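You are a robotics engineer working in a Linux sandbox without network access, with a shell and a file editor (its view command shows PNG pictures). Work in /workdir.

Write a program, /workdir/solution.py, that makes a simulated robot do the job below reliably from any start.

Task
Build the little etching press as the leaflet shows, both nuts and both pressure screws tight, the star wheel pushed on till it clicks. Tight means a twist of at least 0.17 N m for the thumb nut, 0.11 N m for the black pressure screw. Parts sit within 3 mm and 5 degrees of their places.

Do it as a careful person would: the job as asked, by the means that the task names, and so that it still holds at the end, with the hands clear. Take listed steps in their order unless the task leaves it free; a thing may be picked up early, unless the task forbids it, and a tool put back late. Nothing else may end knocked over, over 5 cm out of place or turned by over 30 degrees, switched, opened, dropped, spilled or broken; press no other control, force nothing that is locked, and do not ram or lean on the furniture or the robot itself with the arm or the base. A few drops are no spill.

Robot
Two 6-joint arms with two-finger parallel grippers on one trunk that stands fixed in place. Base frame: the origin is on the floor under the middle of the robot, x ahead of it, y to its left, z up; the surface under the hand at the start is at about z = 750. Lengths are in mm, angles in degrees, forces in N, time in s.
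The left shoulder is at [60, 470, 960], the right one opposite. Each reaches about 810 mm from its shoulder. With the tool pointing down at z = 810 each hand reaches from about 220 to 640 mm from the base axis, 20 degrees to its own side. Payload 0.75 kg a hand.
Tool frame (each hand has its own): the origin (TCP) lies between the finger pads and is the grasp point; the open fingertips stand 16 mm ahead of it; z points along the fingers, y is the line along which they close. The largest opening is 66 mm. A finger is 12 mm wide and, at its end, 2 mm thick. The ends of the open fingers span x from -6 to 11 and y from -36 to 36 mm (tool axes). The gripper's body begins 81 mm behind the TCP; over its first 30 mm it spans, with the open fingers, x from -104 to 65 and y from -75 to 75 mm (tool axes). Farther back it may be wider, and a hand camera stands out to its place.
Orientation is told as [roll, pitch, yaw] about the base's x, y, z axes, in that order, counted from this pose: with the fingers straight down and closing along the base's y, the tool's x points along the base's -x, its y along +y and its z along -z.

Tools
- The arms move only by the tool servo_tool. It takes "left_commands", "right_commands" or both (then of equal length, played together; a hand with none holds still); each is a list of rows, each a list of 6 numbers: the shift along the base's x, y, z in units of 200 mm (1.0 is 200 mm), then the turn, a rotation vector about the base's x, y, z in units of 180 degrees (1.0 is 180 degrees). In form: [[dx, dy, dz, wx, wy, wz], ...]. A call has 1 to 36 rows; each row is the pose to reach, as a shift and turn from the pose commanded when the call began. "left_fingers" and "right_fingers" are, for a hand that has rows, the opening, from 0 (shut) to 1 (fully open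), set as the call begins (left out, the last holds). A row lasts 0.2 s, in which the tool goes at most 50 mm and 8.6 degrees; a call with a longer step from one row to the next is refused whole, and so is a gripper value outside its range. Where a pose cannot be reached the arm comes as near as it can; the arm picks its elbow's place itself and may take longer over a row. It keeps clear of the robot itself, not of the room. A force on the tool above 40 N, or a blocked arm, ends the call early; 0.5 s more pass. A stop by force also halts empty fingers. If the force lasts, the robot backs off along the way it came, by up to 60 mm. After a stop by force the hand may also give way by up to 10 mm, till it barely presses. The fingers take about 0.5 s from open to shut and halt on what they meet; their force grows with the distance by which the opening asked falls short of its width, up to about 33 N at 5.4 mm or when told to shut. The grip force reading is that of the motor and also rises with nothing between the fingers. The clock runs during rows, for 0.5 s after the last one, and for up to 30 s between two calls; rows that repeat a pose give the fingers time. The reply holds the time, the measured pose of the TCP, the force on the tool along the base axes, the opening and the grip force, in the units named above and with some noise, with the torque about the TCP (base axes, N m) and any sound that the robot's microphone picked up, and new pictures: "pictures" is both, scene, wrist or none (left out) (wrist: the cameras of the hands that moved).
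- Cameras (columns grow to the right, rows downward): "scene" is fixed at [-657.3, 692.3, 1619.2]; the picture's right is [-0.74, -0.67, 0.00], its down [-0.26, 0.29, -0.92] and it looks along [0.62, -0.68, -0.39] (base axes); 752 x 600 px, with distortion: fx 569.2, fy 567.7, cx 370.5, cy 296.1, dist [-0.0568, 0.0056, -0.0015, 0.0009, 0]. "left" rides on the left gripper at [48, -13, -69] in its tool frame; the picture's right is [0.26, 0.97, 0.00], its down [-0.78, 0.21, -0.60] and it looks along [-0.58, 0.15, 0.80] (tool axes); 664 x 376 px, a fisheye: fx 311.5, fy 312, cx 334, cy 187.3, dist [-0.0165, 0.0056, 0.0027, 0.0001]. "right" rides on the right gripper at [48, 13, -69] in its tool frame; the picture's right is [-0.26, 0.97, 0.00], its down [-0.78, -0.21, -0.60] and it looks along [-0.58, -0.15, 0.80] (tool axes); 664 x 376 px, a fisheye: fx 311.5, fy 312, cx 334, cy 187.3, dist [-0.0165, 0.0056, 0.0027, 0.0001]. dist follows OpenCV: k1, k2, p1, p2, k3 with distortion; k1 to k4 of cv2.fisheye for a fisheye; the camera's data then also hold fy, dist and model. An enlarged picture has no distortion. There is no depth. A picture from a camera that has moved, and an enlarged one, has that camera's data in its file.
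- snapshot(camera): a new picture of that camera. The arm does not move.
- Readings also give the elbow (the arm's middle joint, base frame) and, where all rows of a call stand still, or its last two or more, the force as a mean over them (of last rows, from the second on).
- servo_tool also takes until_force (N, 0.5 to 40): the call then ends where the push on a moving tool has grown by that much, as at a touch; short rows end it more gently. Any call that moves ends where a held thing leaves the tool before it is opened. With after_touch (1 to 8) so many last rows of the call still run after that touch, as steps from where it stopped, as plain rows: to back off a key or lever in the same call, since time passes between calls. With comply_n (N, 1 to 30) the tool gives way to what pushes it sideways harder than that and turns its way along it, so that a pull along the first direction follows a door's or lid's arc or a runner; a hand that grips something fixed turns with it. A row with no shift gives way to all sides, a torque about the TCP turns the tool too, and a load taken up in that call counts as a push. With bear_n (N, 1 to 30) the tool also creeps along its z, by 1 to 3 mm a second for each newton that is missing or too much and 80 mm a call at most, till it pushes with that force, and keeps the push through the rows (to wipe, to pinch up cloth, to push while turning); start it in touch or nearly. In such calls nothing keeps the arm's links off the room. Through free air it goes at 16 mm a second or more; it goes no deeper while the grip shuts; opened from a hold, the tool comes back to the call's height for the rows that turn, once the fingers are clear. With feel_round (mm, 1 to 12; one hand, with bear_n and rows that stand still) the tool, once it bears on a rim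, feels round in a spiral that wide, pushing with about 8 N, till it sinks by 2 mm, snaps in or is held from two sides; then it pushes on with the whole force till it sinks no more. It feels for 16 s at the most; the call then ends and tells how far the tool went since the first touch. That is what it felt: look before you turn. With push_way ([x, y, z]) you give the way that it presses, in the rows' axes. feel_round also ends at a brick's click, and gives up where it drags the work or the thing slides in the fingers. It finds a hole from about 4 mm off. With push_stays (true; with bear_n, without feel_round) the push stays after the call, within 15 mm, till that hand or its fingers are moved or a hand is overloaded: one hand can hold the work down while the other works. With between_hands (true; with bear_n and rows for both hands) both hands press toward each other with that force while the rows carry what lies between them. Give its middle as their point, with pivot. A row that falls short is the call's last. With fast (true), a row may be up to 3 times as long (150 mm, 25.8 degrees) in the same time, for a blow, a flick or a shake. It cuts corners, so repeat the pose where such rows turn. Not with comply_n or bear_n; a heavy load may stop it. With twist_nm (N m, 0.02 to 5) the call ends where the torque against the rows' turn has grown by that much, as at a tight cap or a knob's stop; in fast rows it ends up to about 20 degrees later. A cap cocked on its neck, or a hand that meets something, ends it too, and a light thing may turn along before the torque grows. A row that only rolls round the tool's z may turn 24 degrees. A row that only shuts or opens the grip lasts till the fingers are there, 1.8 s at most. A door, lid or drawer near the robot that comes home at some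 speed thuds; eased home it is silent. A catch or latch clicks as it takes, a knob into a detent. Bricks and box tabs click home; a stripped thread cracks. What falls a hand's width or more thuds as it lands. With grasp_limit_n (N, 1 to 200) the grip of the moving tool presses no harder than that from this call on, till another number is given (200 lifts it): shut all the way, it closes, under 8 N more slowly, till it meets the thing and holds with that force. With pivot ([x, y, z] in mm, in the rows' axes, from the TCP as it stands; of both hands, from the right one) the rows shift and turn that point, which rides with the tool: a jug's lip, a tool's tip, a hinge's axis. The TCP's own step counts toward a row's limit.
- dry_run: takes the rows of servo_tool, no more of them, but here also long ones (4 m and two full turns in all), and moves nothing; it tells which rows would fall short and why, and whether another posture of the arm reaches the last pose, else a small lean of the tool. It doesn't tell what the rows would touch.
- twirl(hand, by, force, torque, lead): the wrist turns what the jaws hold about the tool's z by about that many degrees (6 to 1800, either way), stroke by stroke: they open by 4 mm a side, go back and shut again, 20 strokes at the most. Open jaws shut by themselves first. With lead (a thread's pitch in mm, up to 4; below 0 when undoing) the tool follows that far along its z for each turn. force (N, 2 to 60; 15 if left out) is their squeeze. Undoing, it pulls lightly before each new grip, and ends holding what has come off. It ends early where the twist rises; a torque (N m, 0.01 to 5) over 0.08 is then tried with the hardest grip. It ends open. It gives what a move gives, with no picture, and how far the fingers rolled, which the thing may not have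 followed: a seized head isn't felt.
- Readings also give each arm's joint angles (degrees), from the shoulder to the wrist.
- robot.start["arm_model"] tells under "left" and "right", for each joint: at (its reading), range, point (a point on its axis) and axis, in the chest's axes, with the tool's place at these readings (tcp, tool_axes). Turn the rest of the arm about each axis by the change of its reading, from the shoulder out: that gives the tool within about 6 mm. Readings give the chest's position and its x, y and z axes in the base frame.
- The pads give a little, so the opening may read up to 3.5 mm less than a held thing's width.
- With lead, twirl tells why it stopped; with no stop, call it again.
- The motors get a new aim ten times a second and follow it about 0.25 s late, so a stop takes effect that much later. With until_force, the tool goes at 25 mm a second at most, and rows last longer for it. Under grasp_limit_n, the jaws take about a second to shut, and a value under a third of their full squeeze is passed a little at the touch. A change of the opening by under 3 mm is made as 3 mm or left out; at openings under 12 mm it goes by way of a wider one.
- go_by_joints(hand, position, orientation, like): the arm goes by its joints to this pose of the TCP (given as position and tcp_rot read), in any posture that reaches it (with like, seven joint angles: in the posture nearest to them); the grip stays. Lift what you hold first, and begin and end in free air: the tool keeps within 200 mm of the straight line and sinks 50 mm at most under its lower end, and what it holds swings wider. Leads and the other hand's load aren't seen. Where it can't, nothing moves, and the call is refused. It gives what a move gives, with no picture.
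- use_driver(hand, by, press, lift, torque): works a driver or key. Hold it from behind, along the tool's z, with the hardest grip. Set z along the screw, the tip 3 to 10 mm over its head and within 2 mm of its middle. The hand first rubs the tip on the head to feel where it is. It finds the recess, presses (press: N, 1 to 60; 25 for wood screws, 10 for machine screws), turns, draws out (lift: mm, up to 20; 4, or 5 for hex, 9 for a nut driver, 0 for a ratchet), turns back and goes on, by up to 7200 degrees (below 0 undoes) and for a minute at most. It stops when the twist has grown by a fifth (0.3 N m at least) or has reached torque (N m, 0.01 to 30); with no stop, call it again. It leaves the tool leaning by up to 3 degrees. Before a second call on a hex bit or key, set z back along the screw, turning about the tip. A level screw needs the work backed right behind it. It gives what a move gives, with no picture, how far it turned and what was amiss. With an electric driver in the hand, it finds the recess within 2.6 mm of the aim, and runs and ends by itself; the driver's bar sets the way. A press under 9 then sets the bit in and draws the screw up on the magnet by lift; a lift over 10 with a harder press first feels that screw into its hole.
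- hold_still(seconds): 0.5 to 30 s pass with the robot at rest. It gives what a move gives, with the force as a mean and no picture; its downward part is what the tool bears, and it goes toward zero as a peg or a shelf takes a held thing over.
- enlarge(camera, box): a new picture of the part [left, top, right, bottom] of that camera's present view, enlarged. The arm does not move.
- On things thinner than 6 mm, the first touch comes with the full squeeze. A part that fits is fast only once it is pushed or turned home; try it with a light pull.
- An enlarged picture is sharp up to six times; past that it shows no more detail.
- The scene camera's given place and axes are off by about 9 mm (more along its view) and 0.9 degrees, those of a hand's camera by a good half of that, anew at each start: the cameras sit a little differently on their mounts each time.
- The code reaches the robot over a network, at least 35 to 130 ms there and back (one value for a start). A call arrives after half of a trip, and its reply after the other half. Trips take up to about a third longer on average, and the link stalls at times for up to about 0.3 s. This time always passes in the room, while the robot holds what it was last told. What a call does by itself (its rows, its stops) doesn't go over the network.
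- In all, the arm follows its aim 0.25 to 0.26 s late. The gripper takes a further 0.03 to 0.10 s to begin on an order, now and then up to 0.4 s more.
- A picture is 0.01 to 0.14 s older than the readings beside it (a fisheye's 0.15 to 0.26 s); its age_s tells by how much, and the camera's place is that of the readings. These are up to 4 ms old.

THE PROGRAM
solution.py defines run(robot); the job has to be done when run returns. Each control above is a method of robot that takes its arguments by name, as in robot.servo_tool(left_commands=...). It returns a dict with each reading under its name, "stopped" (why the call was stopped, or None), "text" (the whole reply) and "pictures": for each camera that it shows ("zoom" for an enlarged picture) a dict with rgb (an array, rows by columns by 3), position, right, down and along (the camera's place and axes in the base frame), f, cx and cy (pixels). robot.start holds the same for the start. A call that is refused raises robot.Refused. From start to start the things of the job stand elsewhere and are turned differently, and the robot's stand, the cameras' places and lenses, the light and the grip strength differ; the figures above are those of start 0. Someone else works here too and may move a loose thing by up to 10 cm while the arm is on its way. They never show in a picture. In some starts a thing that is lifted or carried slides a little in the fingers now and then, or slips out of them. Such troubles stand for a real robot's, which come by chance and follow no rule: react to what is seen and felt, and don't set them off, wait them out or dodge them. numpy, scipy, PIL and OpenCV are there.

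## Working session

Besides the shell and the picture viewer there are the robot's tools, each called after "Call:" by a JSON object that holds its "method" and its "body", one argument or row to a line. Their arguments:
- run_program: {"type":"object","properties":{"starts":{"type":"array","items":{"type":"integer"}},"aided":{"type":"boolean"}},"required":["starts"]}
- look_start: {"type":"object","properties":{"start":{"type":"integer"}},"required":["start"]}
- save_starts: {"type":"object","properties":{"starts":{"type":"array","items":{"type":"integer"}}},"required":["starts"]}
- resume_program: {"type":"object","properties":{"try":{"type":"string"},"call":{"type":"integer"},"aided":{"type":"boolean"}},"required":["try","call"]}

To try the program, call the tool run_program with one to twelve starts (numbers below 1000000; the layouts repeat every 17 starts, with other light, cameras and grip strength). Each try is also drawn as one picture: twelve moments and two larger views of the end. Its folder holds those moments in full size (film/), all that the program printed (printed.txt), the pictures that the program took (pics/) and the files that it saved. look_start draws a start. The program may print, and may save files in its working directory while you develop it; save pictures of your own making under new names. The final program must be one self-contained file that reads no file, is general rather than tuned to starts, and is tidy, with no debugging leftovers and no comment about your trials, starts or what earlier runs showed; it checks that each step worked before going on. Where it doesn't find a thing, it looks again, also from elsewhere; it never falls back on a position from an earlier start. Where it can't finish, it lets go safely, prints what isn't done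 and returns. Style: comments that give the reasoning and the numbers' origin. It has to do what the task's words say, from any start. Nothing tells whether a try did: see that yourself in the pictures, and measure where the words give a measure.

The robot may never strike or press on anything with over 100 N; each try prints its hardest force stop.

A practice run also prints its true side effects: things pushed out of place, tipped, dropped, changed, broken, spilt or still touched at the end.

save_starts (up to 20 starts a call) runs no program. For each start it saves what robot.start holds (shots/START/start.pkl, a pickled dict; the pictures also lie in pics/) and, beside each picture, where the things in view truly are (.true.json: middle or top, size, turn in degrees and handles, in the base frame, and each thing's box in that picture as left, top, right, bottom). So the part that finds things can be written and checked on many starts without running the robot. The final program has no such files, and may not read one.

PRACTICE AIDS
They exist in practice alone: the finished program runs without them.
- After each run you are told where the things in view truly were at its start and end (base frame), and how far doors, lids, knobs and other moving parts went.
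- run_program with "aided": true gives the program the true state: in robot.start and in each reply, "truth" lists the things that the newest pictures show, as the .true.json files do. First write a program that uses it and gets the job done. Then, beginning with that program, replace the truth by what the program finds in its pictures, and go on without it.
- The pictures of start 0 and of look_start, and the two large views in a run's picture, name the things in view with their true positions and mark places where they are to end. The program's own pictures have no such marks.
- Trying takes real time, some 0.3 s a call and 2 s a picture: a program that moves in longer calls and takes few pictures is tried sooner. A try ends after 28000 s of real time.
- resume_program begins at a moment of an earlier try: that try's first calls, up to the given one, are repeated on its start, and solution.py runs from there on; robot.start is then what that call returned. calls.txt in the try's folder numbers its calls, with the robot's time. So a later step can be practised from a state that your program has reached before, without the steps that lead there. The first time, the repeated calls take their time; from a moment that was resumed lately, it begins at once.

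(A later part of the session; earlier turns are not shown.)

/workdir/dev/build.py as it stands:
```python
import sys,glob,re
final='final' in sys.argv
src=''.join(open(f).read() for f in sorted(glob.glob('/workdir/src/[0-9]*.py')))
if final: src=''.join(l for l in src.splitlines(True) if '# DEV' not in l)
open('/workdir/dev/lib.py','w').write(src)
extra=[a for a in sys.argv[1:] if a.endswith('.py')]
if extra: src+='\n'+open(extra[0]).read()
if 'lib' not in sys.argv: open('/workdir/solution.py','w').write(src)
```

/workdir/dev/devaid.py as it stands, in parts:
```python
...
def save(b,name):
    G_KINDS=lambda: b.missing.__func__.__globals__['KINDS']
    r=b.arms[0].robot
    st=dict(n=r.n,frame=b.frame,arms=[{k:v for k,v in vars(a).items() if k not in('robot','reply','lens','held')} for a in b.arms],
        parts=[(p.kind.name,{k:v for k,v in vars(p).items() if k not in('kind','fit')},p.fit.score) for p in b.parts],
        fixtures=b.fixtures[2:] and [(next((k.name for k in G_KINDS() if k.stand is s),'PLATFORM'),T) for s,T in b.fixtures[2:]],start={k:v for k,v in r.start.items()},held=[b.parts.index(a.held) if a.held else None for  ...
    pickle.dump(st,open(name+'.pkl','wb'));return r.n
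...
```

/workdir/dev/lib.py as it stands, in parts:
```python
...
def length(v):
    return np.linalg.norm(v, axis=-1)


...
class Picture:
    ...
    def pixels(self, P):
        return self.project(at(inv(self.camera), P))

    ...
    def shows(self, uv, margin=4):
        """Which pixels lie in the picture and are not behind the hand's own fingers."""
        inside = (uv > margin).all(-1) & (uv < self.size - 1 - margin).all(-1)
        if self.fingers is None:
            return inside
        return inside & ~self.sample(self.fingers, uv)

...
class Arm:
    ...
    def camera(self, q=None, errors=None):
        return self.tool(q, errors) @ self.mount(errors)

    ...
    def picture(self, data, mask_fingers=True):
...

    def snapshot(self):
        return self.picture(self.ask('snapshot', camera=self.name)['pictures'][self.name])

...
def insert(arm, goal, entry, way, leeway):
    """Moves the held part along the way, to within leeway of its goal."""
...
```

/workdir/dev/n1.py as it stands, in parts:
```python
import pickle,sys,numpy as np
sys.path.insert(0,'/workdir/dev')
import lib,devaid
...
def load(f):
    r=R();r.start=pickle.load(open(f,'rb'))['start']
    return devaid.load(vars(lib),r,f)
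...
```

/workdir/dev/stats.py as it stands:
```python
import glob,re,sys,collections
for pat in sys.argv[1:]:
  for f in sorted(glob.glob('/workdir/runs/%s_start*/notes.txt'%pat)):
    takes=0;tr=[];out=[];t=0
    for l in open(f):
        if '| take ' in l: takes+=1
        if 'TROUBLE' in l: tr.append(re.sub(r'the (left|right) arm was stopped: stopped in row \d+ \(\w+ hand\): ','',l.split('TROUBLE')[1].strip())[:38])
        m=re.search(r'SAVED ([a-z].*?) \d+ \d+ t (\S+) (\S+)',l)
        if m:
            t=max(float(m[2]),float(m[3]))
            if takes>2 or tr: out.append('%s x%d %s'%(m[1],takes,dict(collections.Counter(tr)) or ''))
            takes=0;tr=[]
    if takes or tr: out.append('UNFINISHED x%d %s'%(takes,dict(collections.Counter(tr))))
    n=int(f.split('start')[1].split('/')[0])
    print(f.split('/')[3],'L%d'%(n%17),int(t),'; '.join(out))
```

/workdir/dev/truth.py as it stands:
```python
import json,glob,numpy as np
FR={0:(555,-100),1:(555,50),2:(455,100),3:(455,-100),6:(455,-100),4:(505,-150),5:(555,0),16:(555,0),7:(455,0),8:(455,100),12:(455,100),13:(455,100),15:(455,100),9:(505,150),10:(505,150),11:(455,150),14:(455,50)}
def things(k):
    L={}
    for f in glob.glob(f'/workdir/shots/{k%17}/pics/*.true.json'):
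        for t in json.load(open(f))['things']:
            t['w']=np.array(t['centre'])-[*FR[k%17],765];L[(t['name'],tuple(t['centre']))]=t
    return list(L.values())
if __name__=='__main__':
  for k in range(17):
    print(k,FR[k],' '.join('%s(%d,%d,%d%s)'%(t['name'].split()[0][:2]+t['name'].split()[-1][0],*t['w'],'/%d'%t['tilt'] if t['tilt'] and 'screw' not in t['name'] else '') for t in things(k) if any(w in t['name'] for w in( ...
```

```bash
cd /workdir; python dev/stats.py 065 | cut -c1-600; grep -v "  pic" runs/065_start239/notes.txt | awk '/SAVED lower/{c=1} c' | cut -c1-200 | head -50; grep "SAVED 0" runs/065_start239/notes.txt
```

```text
065_start228 L7 290 UNFINISHED x2 {}
065_start229 L8 845 bed x2 {'the held thing left the tool; the comm': 1}; felt x2 {'the held thing left the tool; the comm': 1}; UNFINISHED x2 {}
065_start230 L9 814 UNFINISHED x2 {}
065_start231 L10 797 UNFINISHED x2 {}
065_start232 L11 952 bed x2 {'the bed lies otherwise than was planne': 1}; near tall block x1 {'no grip gets the tall bearing block to': 4}; UNFINISHED x2 {}
065_start233 L12 918 UNFINISHED x2 {}
065_start237 L16 341 UNFINISHED x2 {'the short bearing block does not go in': 1}
065_start238 L0 381 UNFINISHED x2 {}
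065_start239 L1 507 UNFINISHED x0 {'no grip gets the guide roller to its s': 20, 'the guide roller is not in place': 1}
065_start242 L4 363 UNFINISHED x3 {'the short bearing block is not where i': 1}
065_start243 L5 1374 far short block x4 {'the short bearing block is not where i': 1, 'the short bearing block lies otherwise': 1}
065_start260 L5 526 far short block x1 {'the short bearing block does not go in': 1}; UNFINISHED x2 {}
153| SAVED lower roller 4 299 t 507.8 347.1 MB 231
154| plan guide roller [-75.54 288.79   9.66] take [ 0. inf] finish [ inf 0.31] direct [inf inf] best [inf inf]
155| plan guide roller [-76.13 354.51  10.51] take [ 0. inf] finish [ inf 0.31] direct [inf inf] best [inf inf]
155| TROUBLE no grip gets the guide roller to its seat
157| identify [-75.91 290.13  11.69] [('long-', None), ('lower', None), ('guide', (0.74, 142)), ('bed', None), ('felt', None)]
157|   adopt guide roller [-75.46 289.79   9.81] 0.74 142 []
159| identify [105.44 -78.56   6.58] [('long-', None), ('lower', None), ('guide', None), ('bed', None), ('felt', None)]
160| plan guide roller [-75.46 289.79   9.81] take [ 0. inf] finish [ inf 0.31] direct [inf inf] best [inf inf]
160| plan guide roller [-76.13 354.51  10.51] take [ 0. inf] finish [ inf 0.31] direct [inf inf] best [inf inf]
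160| TROUBLE no grip gets the guide roller to its seat
162| identify [-75.8  290.07  10.97] [('long-', None), ('lower', None), ('guide', (0.73, 131)), ('bed', None), ('felt', None)]
162|   adopt guide roller [-75.34 289.61   9.95] 0.73 131 []
163| plan guide roller [-75.34 289.61   9.95] take [ 0. inf] finish [ inf 0.31] direct [inf inf] best [inf inf]
164| plan guide roller [-76.13 354.51  10.51] take [ 0. inf] finish [ inf 0.31] direct [inf inf] best [inf inf]
164| TROUBLE no grip gets the guide roller to its seat
166| identify [-75.67 289.98  11.89] [('long-', None), ('lower', None), ('guide', (0.74, 153)), ('bed', None), ('felt', None)]
166|   adopt guide roller [-75.12 289.6    9.49] 0.74 153 []
167| plan guide roller [-75.12 289.6    9.49] take [ 0. inf] finish [ inf 0.31] direct [inf inf] best [inf inf]
168| plan guide roller [-76.13 354.51  10.51] take [ 0. inf] finish [ inf 0.31] direct [inf inf] best [inf inf]
168| TROUBLE no grip gets the guide roller to its seat
170| identify [-75.93 290.07  12.57] [('long-', None), ('lower', None), ('guide', (0.71, 123)), ('bed', None), ('felt', None)]
170|   adopt guide roller [-75.34 289.95   6.38] 0.71 123 []
171| plan guide roller [-75.34 289.95   6.38] take [ 0. inf] finish [ inf 0.31] direct [inf inf] best [inf inf]
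172| plan guide roller [-76.13 354.51  10.51] take [ 0. inf] finish [ inf 0.31] direct [inf inf] best [inf inf]
172| TROUBLE no grip gets the guide roller to its seat
174| identify [-75.97 289.86  14.27] [('long-', None), ('lower', None), ('guide', (0.73, 128)), ('bed', None), ('felt', None)]
174|   adopt guide roller [-75.58 289.61   9.49] 0.73 128 []
175| plan guide roller [-75.58 289.61   9.49] take [ 0. inf] finish [ inf 0.31] direct [inf inf] best [inf inf]
176| plan guide roller [-76.13 354.51  10.51] take [ 0. inf] finish [ inf 0.31] direct [inf inf] best [inf inf]
176| TROUBLE no grip gets the guide roller to its seat
178| identify [-75.51 290.1   13.47] [('long-', None), ('lower', None), ('guide', (0.73, 130)), ('bed', None), ('felt', None)]
178|   adopt guide roller [-75.34 289.66   9.64] 0.73 130 []
179| plan guide roller [-75.34 289.66   9.64] take [ 0. inf] finish [ inf 0.31] direct [inf inf] best [inf inf]
180| plan guide roller [-76.13 354.51  10.51] take [ 0. inf] finish [ inf 0.31] direct [inf inf] best [inf inf]
180| TROUBLE no grip gets the guide roller to its seat
182| identify [-75.93 290.05  13.01] [('long-', None), ('lower', None), ('guide', (0.71, 143)), ('bed', None), ('felt', None)]
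182|   adopt guide roller [-75.55 289.75   9.65] 0.71 143 []
183| plan guide roller [-75.55 289.75   9.65] take [ 0. inf] finish [ inf 0.31] direct [inf inf] best [inf inf]
184| plan guide roller [-76.13 354.51  10.51] take [ 0. inf] finish [ inf 0.31] direct [inf inf] best [inf inf]
184| TROUBLE no grip gets the guide roller to its seat
186| identify [-76.42 290.06  13.34] [('long-', None), ('lower', None), ('guide', (0.73, 132)), ('bed', None), ('felt', None)]
186|   adopt guide roller [-75.53 289.72   9.61] 0.73 132 []
187| plan guide roller [-75.53 289.72   9.61] take [ 0. inf] finish [ inf 0.31] direct [inf inf] best [inf inf]
187| plan guide roller [-76.13 354.51  10.51] take [ 0. inf] finish [ inf 0.31] direct [inf inf] best [inf inf]
187| TROUBLE no grip gets the guide roller to its seat
190| identify [-75.84 290.23  11.41] [('long-', None), ('lower', None), ('guide', (0.74, 132)), ('bed', None), ('felt', None)]
190|   adopt guide roller [-75.38 289.82   9.43] 0.74 132 []
191| plan guide roller [-75.38 289.82   9.43] take [ 0. inf] finish [ inf 0.31] direct [inf inf] best [inf inf]
191| plan guide roller [-76.13 354.51  10.51] take [ 0. inf] finish [ inf 0.31] direct [inf inf] best [inf inf]
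191| TROUBLE no grip gets the guide roller to its seat
133| SAVED 0 176 [('long-shafted roller', [-66, -204, 11], 0.67), ('lower roller', [-70, 199, 16], 0.67), ('guide roller', [-75, 288, 9], 0.72), ('guide roller', [-76, 354, 10], 0.67), ('bed', [54, 279, 8], 0.92), ('felt', [-170, 0, 7], 0.88), ('crosshead', [-54, -296, 8], 0.84), ('star wheel', [57, -245, 13], 0.8), ('pressure screw', [-171, -177, 9], 0.8), ('pressure screw', [115, -333, 8], 0.73), ('tall bearing block', [-151, -334, 8], 0.92), ('tall bearing block', [-136, -87, 8], 0.82), ('thumb nut', [-202, -92, 3], 0.89), ('thumb nut', [-113, -4, 3], 0.81), ('short bearing block', [-184, 144, 1], 0.85), ('short bearing block', [-5, 413, 0], 0.8), ('wooden bush', [-80, -375, 1], 0.68), ('wooden bush', [-5, -375, 1], 0.62)]
```

```bash
cd /workdir; grep -v "  pic" runs/065_start243/notes.txt | awk '/SAVED secur/{c=1} c' | grep -v "identify\|  near\|  at \[" | cut -c1-200 | head -150
```

```text
143| SAVED securing the screws 1 210 t 215.5 360.1 MB 231
146| plan short bearing block [-184.54  340.58    1.88] take [ 0. inf] finish [18.09 17.12] direct [inf inf] best [27.43   inf]
149| plan short bearing block [-213.51  140.92   -4.89] take [inf inf] finish [18.09 17.12] direct [inf inf] best [inf inf]
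149| take left short bearing block lean 0.36 t 215.5
150|   locate short bearing block [0.88, 0.88, 0.88, 0.88, 0.88] 0.8 608 moved [-0.1   0.71 -0.46  0.37  1.33 -0.05] at [-184.64  341.25    1.42] 
150|   locate short bearing block [0.89, 0.89, 0.89, 0.89, 0.89] 0.78 622 moved [ 0.32  0.19  0.21  0.13 -0.54 -0.01] at [-184.41  341.48    1.62] 
150|   shut 17.4 18.8 33.6 [-0.38  0.86  1.22 -0.17 -0.27  0.04]
150|   lifted 26.0 [1.46 0.3  0.21]
150|   inspect short bearing block 3 0.82 423 slid [-0.94 -0.62  0.12  0.54 -0.18 -0.44] w 17.4 at [-186.24  340.94   27.45] 
151| put [inf, 27.4] False [-120.  110.   -5.] lean 0.55
151|   inspect short bearing block 3 0.89 442 slid [-0.4  -0.09  1.97 -0.45  1.27 -0.32] w 17.4 at [-121.62  107.46   26.07] 
151|     in 21.0 [0.61 0.57 0.84] [ 0.01 -0.04 -0.15] [-5.7  6.9  0.7]
151|     in 18.0 [ 1.3   0.45 -1.08] [ 0.02 -0.25 -0.12] [-0.6  1.9  0.4]
151|     in 15.5 [ 0.9  -0.05  1.02] [ 0.03 -0.25 -0.12] [ 0.7 -1.   2.5]
151|     in 5.0 [-1.29 -0.05 -0.41] [0.17 0.33 0.08] [-2.7  2.7  2.1]
151|     in 0.3 [-0.06 -0.32  1.2 ] [-0.03  0.02  0.01] [ 1.1 -1.   2.1]
151|   inspect short bearing block 3 0.88 446 slid [ 0.03 -0.01 -0.01 -0.01 -0.04 -0.  ] w 17.4 at [-120.3   108.69    2.45] 
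152|   locate short bearing block [0.88, 0.88, 0.88, 0.88, 0.88] 0.74 634 moved [-0.19 -1.22  0.33  0.34  0.34  0.06] at [-120.15  108.74    1.18] 
154| plan short bearing block [-120.15  108.74    1.18] take [ 0. inf] finish [18.09 17.12] direct [22.42   inf] best [22.42   inf]
154| take left short bearing block lean 45.66 t 405.4
155|   locate short bearing block [0.84, 0.84, 0.84, 0.84, 0.84] 0.72 528 moved [ 0.11 -0.49  0.85 -0.44 -0.34 -0.05] at [-120.08  108.29    2.02] 
155|   locate short bearing block [0.82, 0.82, 0.82, 0.82, 0.82] 0.68 550 moved [ 0.03  0.12 -0.39  0.05  0.11  0.03] at [-120.04  108.4     1.63] 
155|   shut 26.7 28.0 32.9 [-0.29  0.88 -0.43  0.02  0.02  0.01]
155|   lifted 26.0 [-0.63 -0.79  2.1 ]
155|   inspect short bearing block 3 0.85 495 slid [-0.71 -0.31  0.17  1.39  0.32 -1.65] w 26.7 at [-118.9   108.11   25.27] 
155| put [13.9, 26.6] True [ 39.   0. 101.] lean 45.87
156|   inspect short bearing block 3 0.84 495 slid [-0.04 -0.    0.01 -0.    0.05 -0.06] w 26.7 at [ 40.08   0.66 129.11] 
156|   track [0.79, 0.79] 424 [ 0.21  0.44 -0.23 -0.03 -0.06 -0.07] 
156|     in 13.0 [-1.13 -1.11  2.48] [-0.23  0.18 -0.06] [-0.9  2.   1.8]
156|     in 10.0 [-0.56 -0.15 -0.96] [ 0.2  -0.15 -0.34] [ 2.9 -4.3  2.1]
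156|     in 7.5 [-0.28  0.74  0.27] [-0.03 -0.1   0.27] [-8.   9.5  0.6]
156|     in 0.3 [ 0.33 -0.84  1.93] [-0.24 -0.02 -0.02] [-7.1  7.1  3.5]
156|   inspect short bearing block 3 0.83 495 slid [-0.01 -0.   -0.    0.01  0.   -0.02] w 26.7 at [ 40.41  -1.93 109.74] 
156|   track [0.77, 0.77] 573 [ 0.23  0.62 -0.23 -0.01 -0.04 -0.1 ] 
157|   locate short bearing block [0.26, 0.26, 0.26, 0.27, 0.27] 0.08 425 moved [ 2.46 -0.2  -0.32 -0.5  -5.39 -0.12] at [41.14  0.39 17.5 ] 
158|   locate short bearing block [0.23, 0.35, 0.35, 0.35, 0.35] 0.15 254 moved [  2.03  -0.26   0.17  -0.92 -12.36   0.03] at [40.    0.37 17.88] 
159|   locate short bearing block [0.21, 0.24, 0.23, 0.24, 0.24] 0.07 182 moved [-2.01 -0.34 -1.49  3.81  0.19  5.5 ] at [37.25 -0.18 16.34] 
159| TROUBLE the short bearing block is not where it was put
205| plan short bearing block [-213.51  140.92   -4.89] take [25.41 25.58] finish [17.59 17.26] direct [48.31 46.63] best [48.31 46.63]
205| take right short bearing block lean 46.35 t 833.1
208|   locate short bearing block [0.21, 0.22, 0.25, 0.89, 0.89] 0.81 427 moved [  1.96  -1.48   6.95  29.74 -10.39  -3.47] at [-212.46  143.02    2.26] 
208| TROUBLE the short bearing block lies otherwise than was planned for
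267| plan short bearing block [-212.46  143.02    2.26] take [0.   3.17] finish [17.59 17.26] direct [21.87 23.43] best [21.87 23.43]
267| take left short bearing block lean 49.96 t 1318.0
267|   locate short bearing block [0.86, 0.86, 0.86, 0.86, 0.86] 0.73 392 moved [ 0.52 -0.49  0.1   0.11  0.03  0.26] at [-211.87  143.45    2.36] 
268|   locate short bearing block [0.79, 0.79, 0.79, 0.79, 0.79] 0.68 337 moved [-0.05  0.   -0.16  0.05 -0.04 -0.03] at [-211.88  143.41    2.19] 
268|   shut 26.7 28.0 32.6 [ 0.08  0.42 -0.26 -0.11  0.   -0.06]
268|   lifted 26.0 [-0.96  0.99 -0.68]
268|   inspect short bearing block 3 0.83 253 slid [ 0.17 -0.63  0.11  0.49 -0.02  0.66] w 26.7 at [-210.5   141.67   28.82] 
268| put [15.0] True [ 39.23   0.55 101.  ] lean 50.01
268|   inspect short bearing block 3 0.83 235 slid [-0.2  -0.2   0.06 -0.71  1.22 -0.65] w 26.7 at [ 40.55  -0.63 134.19] 
268|   track [0.71, 0.71] 232 [-0.18  0.42 -0.41 -0.04  0.04 -0.06] 
269|     in 13.0 [ 0.7   0.2  -1.15] [0.32 0.22 0.04] [  8.5 -12.6  -0.7]
269|     in 10.0 [ 0.97 -0.05  1.79] [0.21 0.02 0.1 ] [ 7.7 -9.6  1.3]
269|     in 7.5 [0.84 0.01 4.09] [-0.42 -0.49  0.04] [ 2.9 -3.1  0.8]
269|     in 0.3 [-0.51  0.42 -1.1 ] [-0.03 -0.1  -0.22] [ 1.8 -2.1  2.3]
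269|   inspect short bearing block 3 0.84 237 slid [ 0.19 -0.04 -0.13 -0.03 -0.46 -0.07] w 26.7 at [ 38.51   0.95 105.81] 
269|   track [0.75, 0.75] 278 [ 0.11  0.23 -0.35 -0.06  0.02 -0.04] 
269|   locate short bearing block [0.0, 0.0, 0.0, 0.0, 0.0] 0 0 moved [0. 0. 0. 0. 0. 0.] at [39.11  0.2  17.85] 
269| adrift True [-0.26 -1.1   1.23  0.6  -0.58 -1.01]
270|   locate short bearing block [0.35, 0.21, 0.21, 0.37, 0.37] 0.09 381 moved [-1.56  0.51 -3.19  4.5   7.52 -0.77] at [39.91  0.16 14.59] 
271|   locate short bearing block [0.61, 0.61, 0.61, 0.61, 0.61] 0.6 370 moved [ 0.72 -1.01  0.8  -0.11 -0.1  -1.37] at [38.4   1.2  18.65] 
271|   seated 1.46 1.37
271| SAVED far short block 2 935 t 1374.0 1274.4 MB 231
```

```bash
cd /workdir; sed -i "s/if k not in('kind','fit')}/if k not in('kind','fit','letdowns')}/" dev/devaid.py; grep -n "letdowns" dev/devaid.py | cut -c1-80; grep -n "pic" runs/065_start243/notes.txt | awk -F: '$1>150' | head -0; awk '/SAVED secur/{c=1} c' runs/065_start243/notes.txt | grep -A1 "locate\|inspect" | grep -v "^--" | cut -c1-60 | sed -n 20,34p; ls runs/065_start243 | head -40; grep -v "  pic" runs/065_start232/notes.txt | awk '/SAVED far tall/{c=1} c' | grep "plan\|adopt\|TROU\|take\|put" | cut -c1-200 | head -24; grep "SAVED 0" runs/065_start232/notes.txt
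```

```text
34:        parts=[(p.kind.name,{k:v for k,v in vars(p).items() if k not in('kind
156|      pic 16
156|   inspect short bearing block 3 0.83 495 slid [-0.01 -0
156|      pic 18
157|   locate short bearing block [0.26, 0.26, 0.26, 0.27, 0
157|      pic 20
158|   locate short bearing block [0.23, 0.35, 0.35, 0.35, 0
158|      pic 21
159|   locate short bearing block [0.21, 0.24, 0.23, 0.24, 0
159|      pic 22
208|   locate short bearing block [0.21, 0.22, 0.25, 0.89, 0
208|      pic 23
267|   locate short bearing block [0.86, 0.86, 0.86, 0.86, 0
267|      pic 24
268|   locate short bearing block [0.79, 0.79, 0.79, 0.79, 0
268|      pic 25
calls.txt
film
film.png
fits.pkl
k001_locate.jpg
k002_locate.jpg
k003_inspect.jpg
k004_inspect.jpg
k005_inspect.jpg
k006_locate.jpg
k007_locate.jpg
k008_locate.jpg
k009_inspect.jpg
k010_inspect.jpg
k011_inspect.jpg
k012_locate.jpg
k013_locate.jpg
k014_locate.jpg
k015_inspect.jpg
k016_inspect.jpg
k017_track.jpg
k018_inspect.jpg
k019_track.jpg
k020_locate.jpg
k021_locate.jpg
k022_locate.jpg
k023_locate.jpg
k024_locate.jpg
k025_locate.jpg
k026_inspect.jpg
k027_inspect.jpg
k028_track.jpg
k029_inspect.jpg
k030_track.jpg
k031_locate.jpg
k032_locate.jpg
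k033_locate.jpg
notes.txt
pics
printed.txt
230| plan tall bearing block [-200.29 -189.33    5.47] take [inf inf] finish [0.   0.56] direct [inf inf] best [inf inf]
230| TROUBLE no grip gets the tall bearing block to its seat
232|   adopt tall bearing block [-197.63 -184.37    5.09] 0.79 168 []
236| plan tall bearing block [-197.63 -184.37    5.09] take [inf inf] finish [0.   0.56] direct [inf inf] best [inf inf]
236| TROUBLE no grip gets the tall bearing block to its seat
238|   adopt tall bearing block [-198.07 -185.83    4.24] 0.81 165 []
242| plan tall bearing block [-198.07 -185.83    4.24] take [inf inf] finish [0.   0.56] direct [inf inf] best [inf inf]
242| TROUBLE no grip gets the tall bearing block to its seat
244|   adopt tall bearing block [-199.49 -190.12    5.14] 0.82 167 []
247| plan tall bearing block [-199.49 -190.12    5.14] take [inf inf] finish [0.   0.56] direct [inf inf] best [inf inf]
247| TROUBLE no grip gets the tall bearing block to its seat
250|   adopt tall bearing block [-201.05 -187.78    9.14] 0.84 162 []
250| plan tall bearing block [-201.05 -187.78    9.14] take [0. 0.] finish [0.   0.56] direct [ 0. inf] best [ 0. inf]
250| take left tall bearing block lean 0.18 t 868.8
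252| put [0.0] True [-39.25   0.02  74.7 ] lean 0.42
253| put [0.0] True [-38.77   0.08  74.7 ] lean 1.52
257| plan crosshead [ -54.53 -295.68    8.6 ] take [inf  0.] finish [ 0. inf] direct [inf inf] best [inf  5.]
257| take right crosshead lean 0.16 t 905.4
258| put [inf, 5.0] False [-150. -120.   -5.] lean 0.15
260| plan crosshead [-151.73 -119.83   -0.48] take [0. 0.] finish [ 0. inf] direct [ 0. inf] best [ 0. inf]
260| take left crosshead lean 0.27 t 960.7
261| put [0.0] True [  0.31  -0.13 105.  ] lean 0.15
182| SAVED 0 232 [('long-shafted roller', [-70, -200, 16], 0.71), ('lower roller', [-70, 199, 16], 0.77), ('guide roller', [-75, 355, 9], 0.81), ('guide roller', [-75, 290, 9], 0.8), ('guide roller', [280, -300, -7], 0.71), ('guide roller', [-49, -184, 3], 0.67), ('bed', [54, 319, 8], 0.71), ('felt', [-169, 0, 6], 0.93), ('crosshead', [-54, -295, 8], 0.92), ('star wheel', [57, -245, 12], 0.85), ('pressure screw', [29, -357, 9], 0.78), ('pressure screw', [-15, -442, -1], 0.77), ('tall bearing block', [-142, -138, 8], 0.8), ('tall bearing block', [-200, -189, 5], 0.79), ('thumb nut', [-143, -439, -8], 0.85), ('thumb nut', [-56, -433, -7], 0.8), ('short bearing block', [-181, 345, 1], 0.9), ('short bearing block', [-117, 119, 1], 0.83), ('wooden bush', [-80, -374, 2], 0.62), ('wooden bush', [-5, -374, 2], 0.62)]
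```

```bash
cd /workdir/runs/065_start243; python - <<'E'
import cv2,numpy as np
I=[cv2.imread('k%03d_%s.jpg'%(n,t)) for n,t in ((18,'inspect'),(19,'track'),(20,'locate'),(21,'locate'),(22,'locate'),(29,'inspect'),(30,'track'),(33,'locate'))]
I=[cv2.resize(i,(int(i.shape[1]*400/i.shape[0]),400)) for i in I]
rows=[np.hstack(I[:4]),np.hstack(I[4:])];w=max(r.shape[1] for r in rows)
cv2.imwrite('/tmp/m.png',np.vstack([np.pad(r,((0,0),(0,w-r.shape[1]),(0,0))) for r in rows]))
E
```

```text
(no output)
```

View /tmp/m.png

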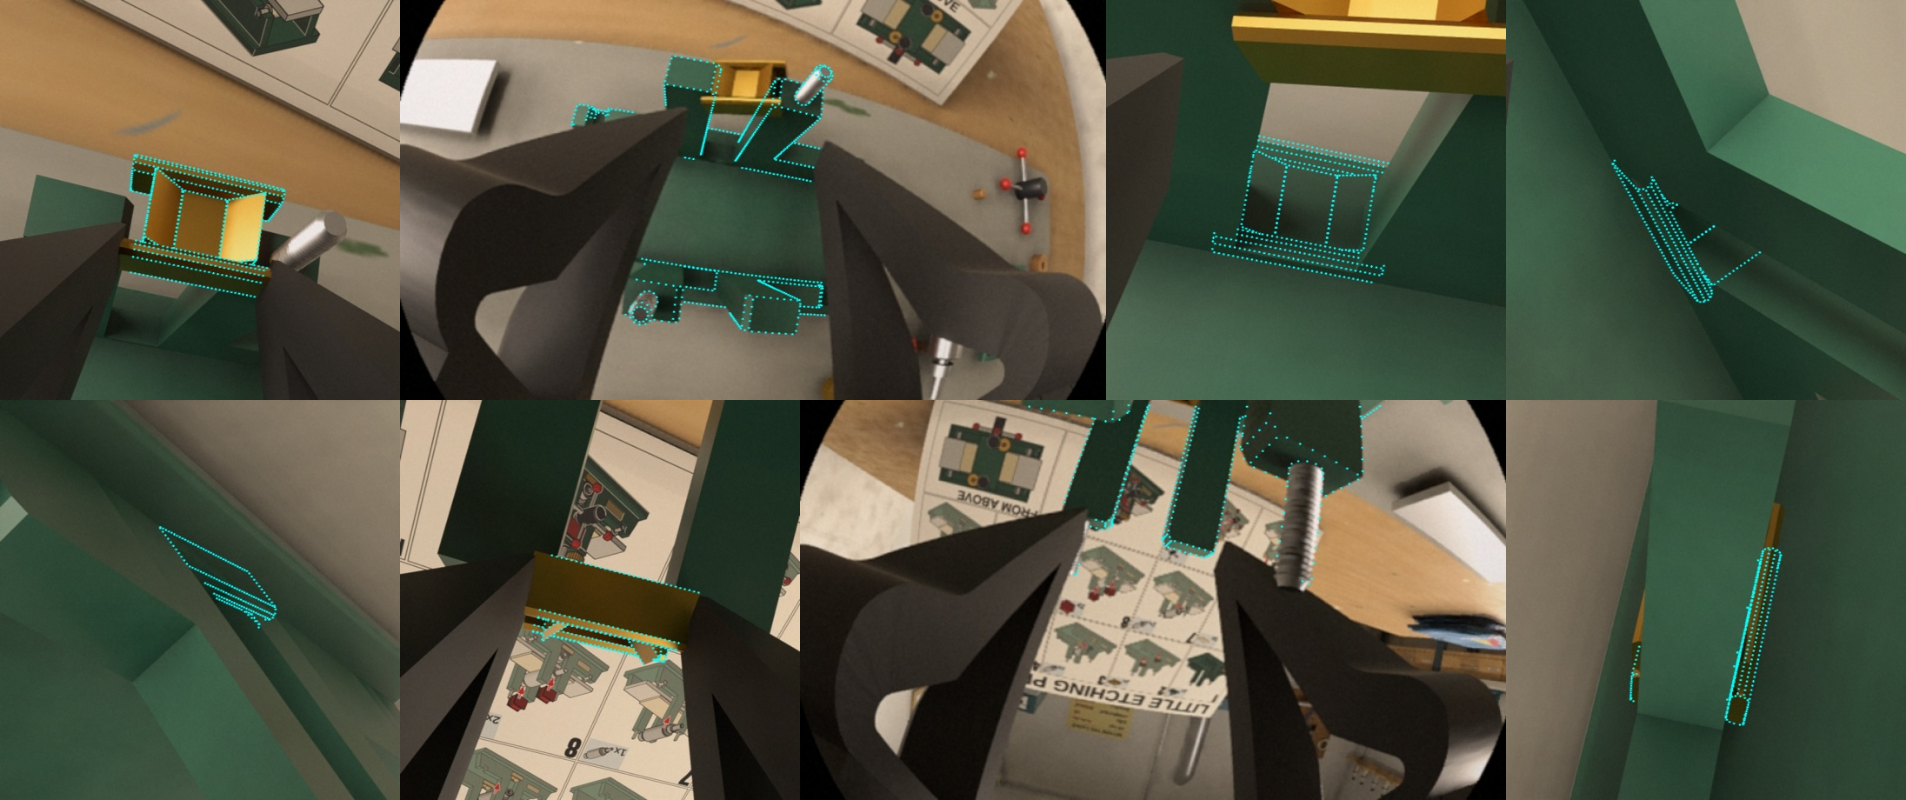

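```bash
cd /workdir/dev; python build.py lib; cat > /tmp/t8.py <<'E'
import sys,time,json,glob;sys.path.insert(0,'/workdir/dev')
from n1 import *
from PIL import Image
lib.note=lambda *a:None
b=load('/workdir/runs/065_start243/s1.pkl')
D='/workdir/runs/065_start243/pics/'
def data(n):
    d=json.load(open(D+n+'.json'));d['rgb']=np.array(Image.open(D+n+'.png').convert('RGB'));return d
names=sorted((f.split('/')[-1][:-5] for f in glob.glob(D+'*.json')),key=lambda n:int(n.split('_')[0]))
snaps=[l.split()[1] for l in open(D+'../calls.txt') if 'snapshot' in l]
S=[n for n in names if 'zoom' not in n and int(n.split('_')[0])>0]
print(len(S),len(snaps))
tiles=[]
for n,t in zip(S,snaps):
    if not 440<float(t)<1400: continue
    arm=b.arms[n.endswith('right')];arm.width=40;p=arm.picture(data(n),False)
    uv=p.pixels(np.array([39,0,60.]))
    if not p.shows(uv,25) or length(p.camera[:3,3]-[39,0,60])>380: continue
    r=int(312*70/length(p.camera[:3,3]-[39,0,60]));I=np.pad(p.rgb,((300,300),(300,300),(0,0)));u,v=(uv+300).astype(int)
    I=cv2.resize(I[v-r:v+r,u-r:u+r],(230,230));cv2.putText(I,t,(3,15),0,.5,(255,255,0),1);tiles.append(I)
tiles=tiles[:8]+tiles[8::max(1,len(tiles)//24)][:24];tiles+=[tiles[0]*0]*(-len(tiles)%8)
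cv2.imwrite('/tmp/m.png',np.vstack([np.hstack(tiles[i:i+8]) for i in range(0,len(tiles),8)])[:,:,::-1])
E
PYTHONPATH=.:$PYTHONPATH python /tmp/t8.py
```

```text
299 299
```

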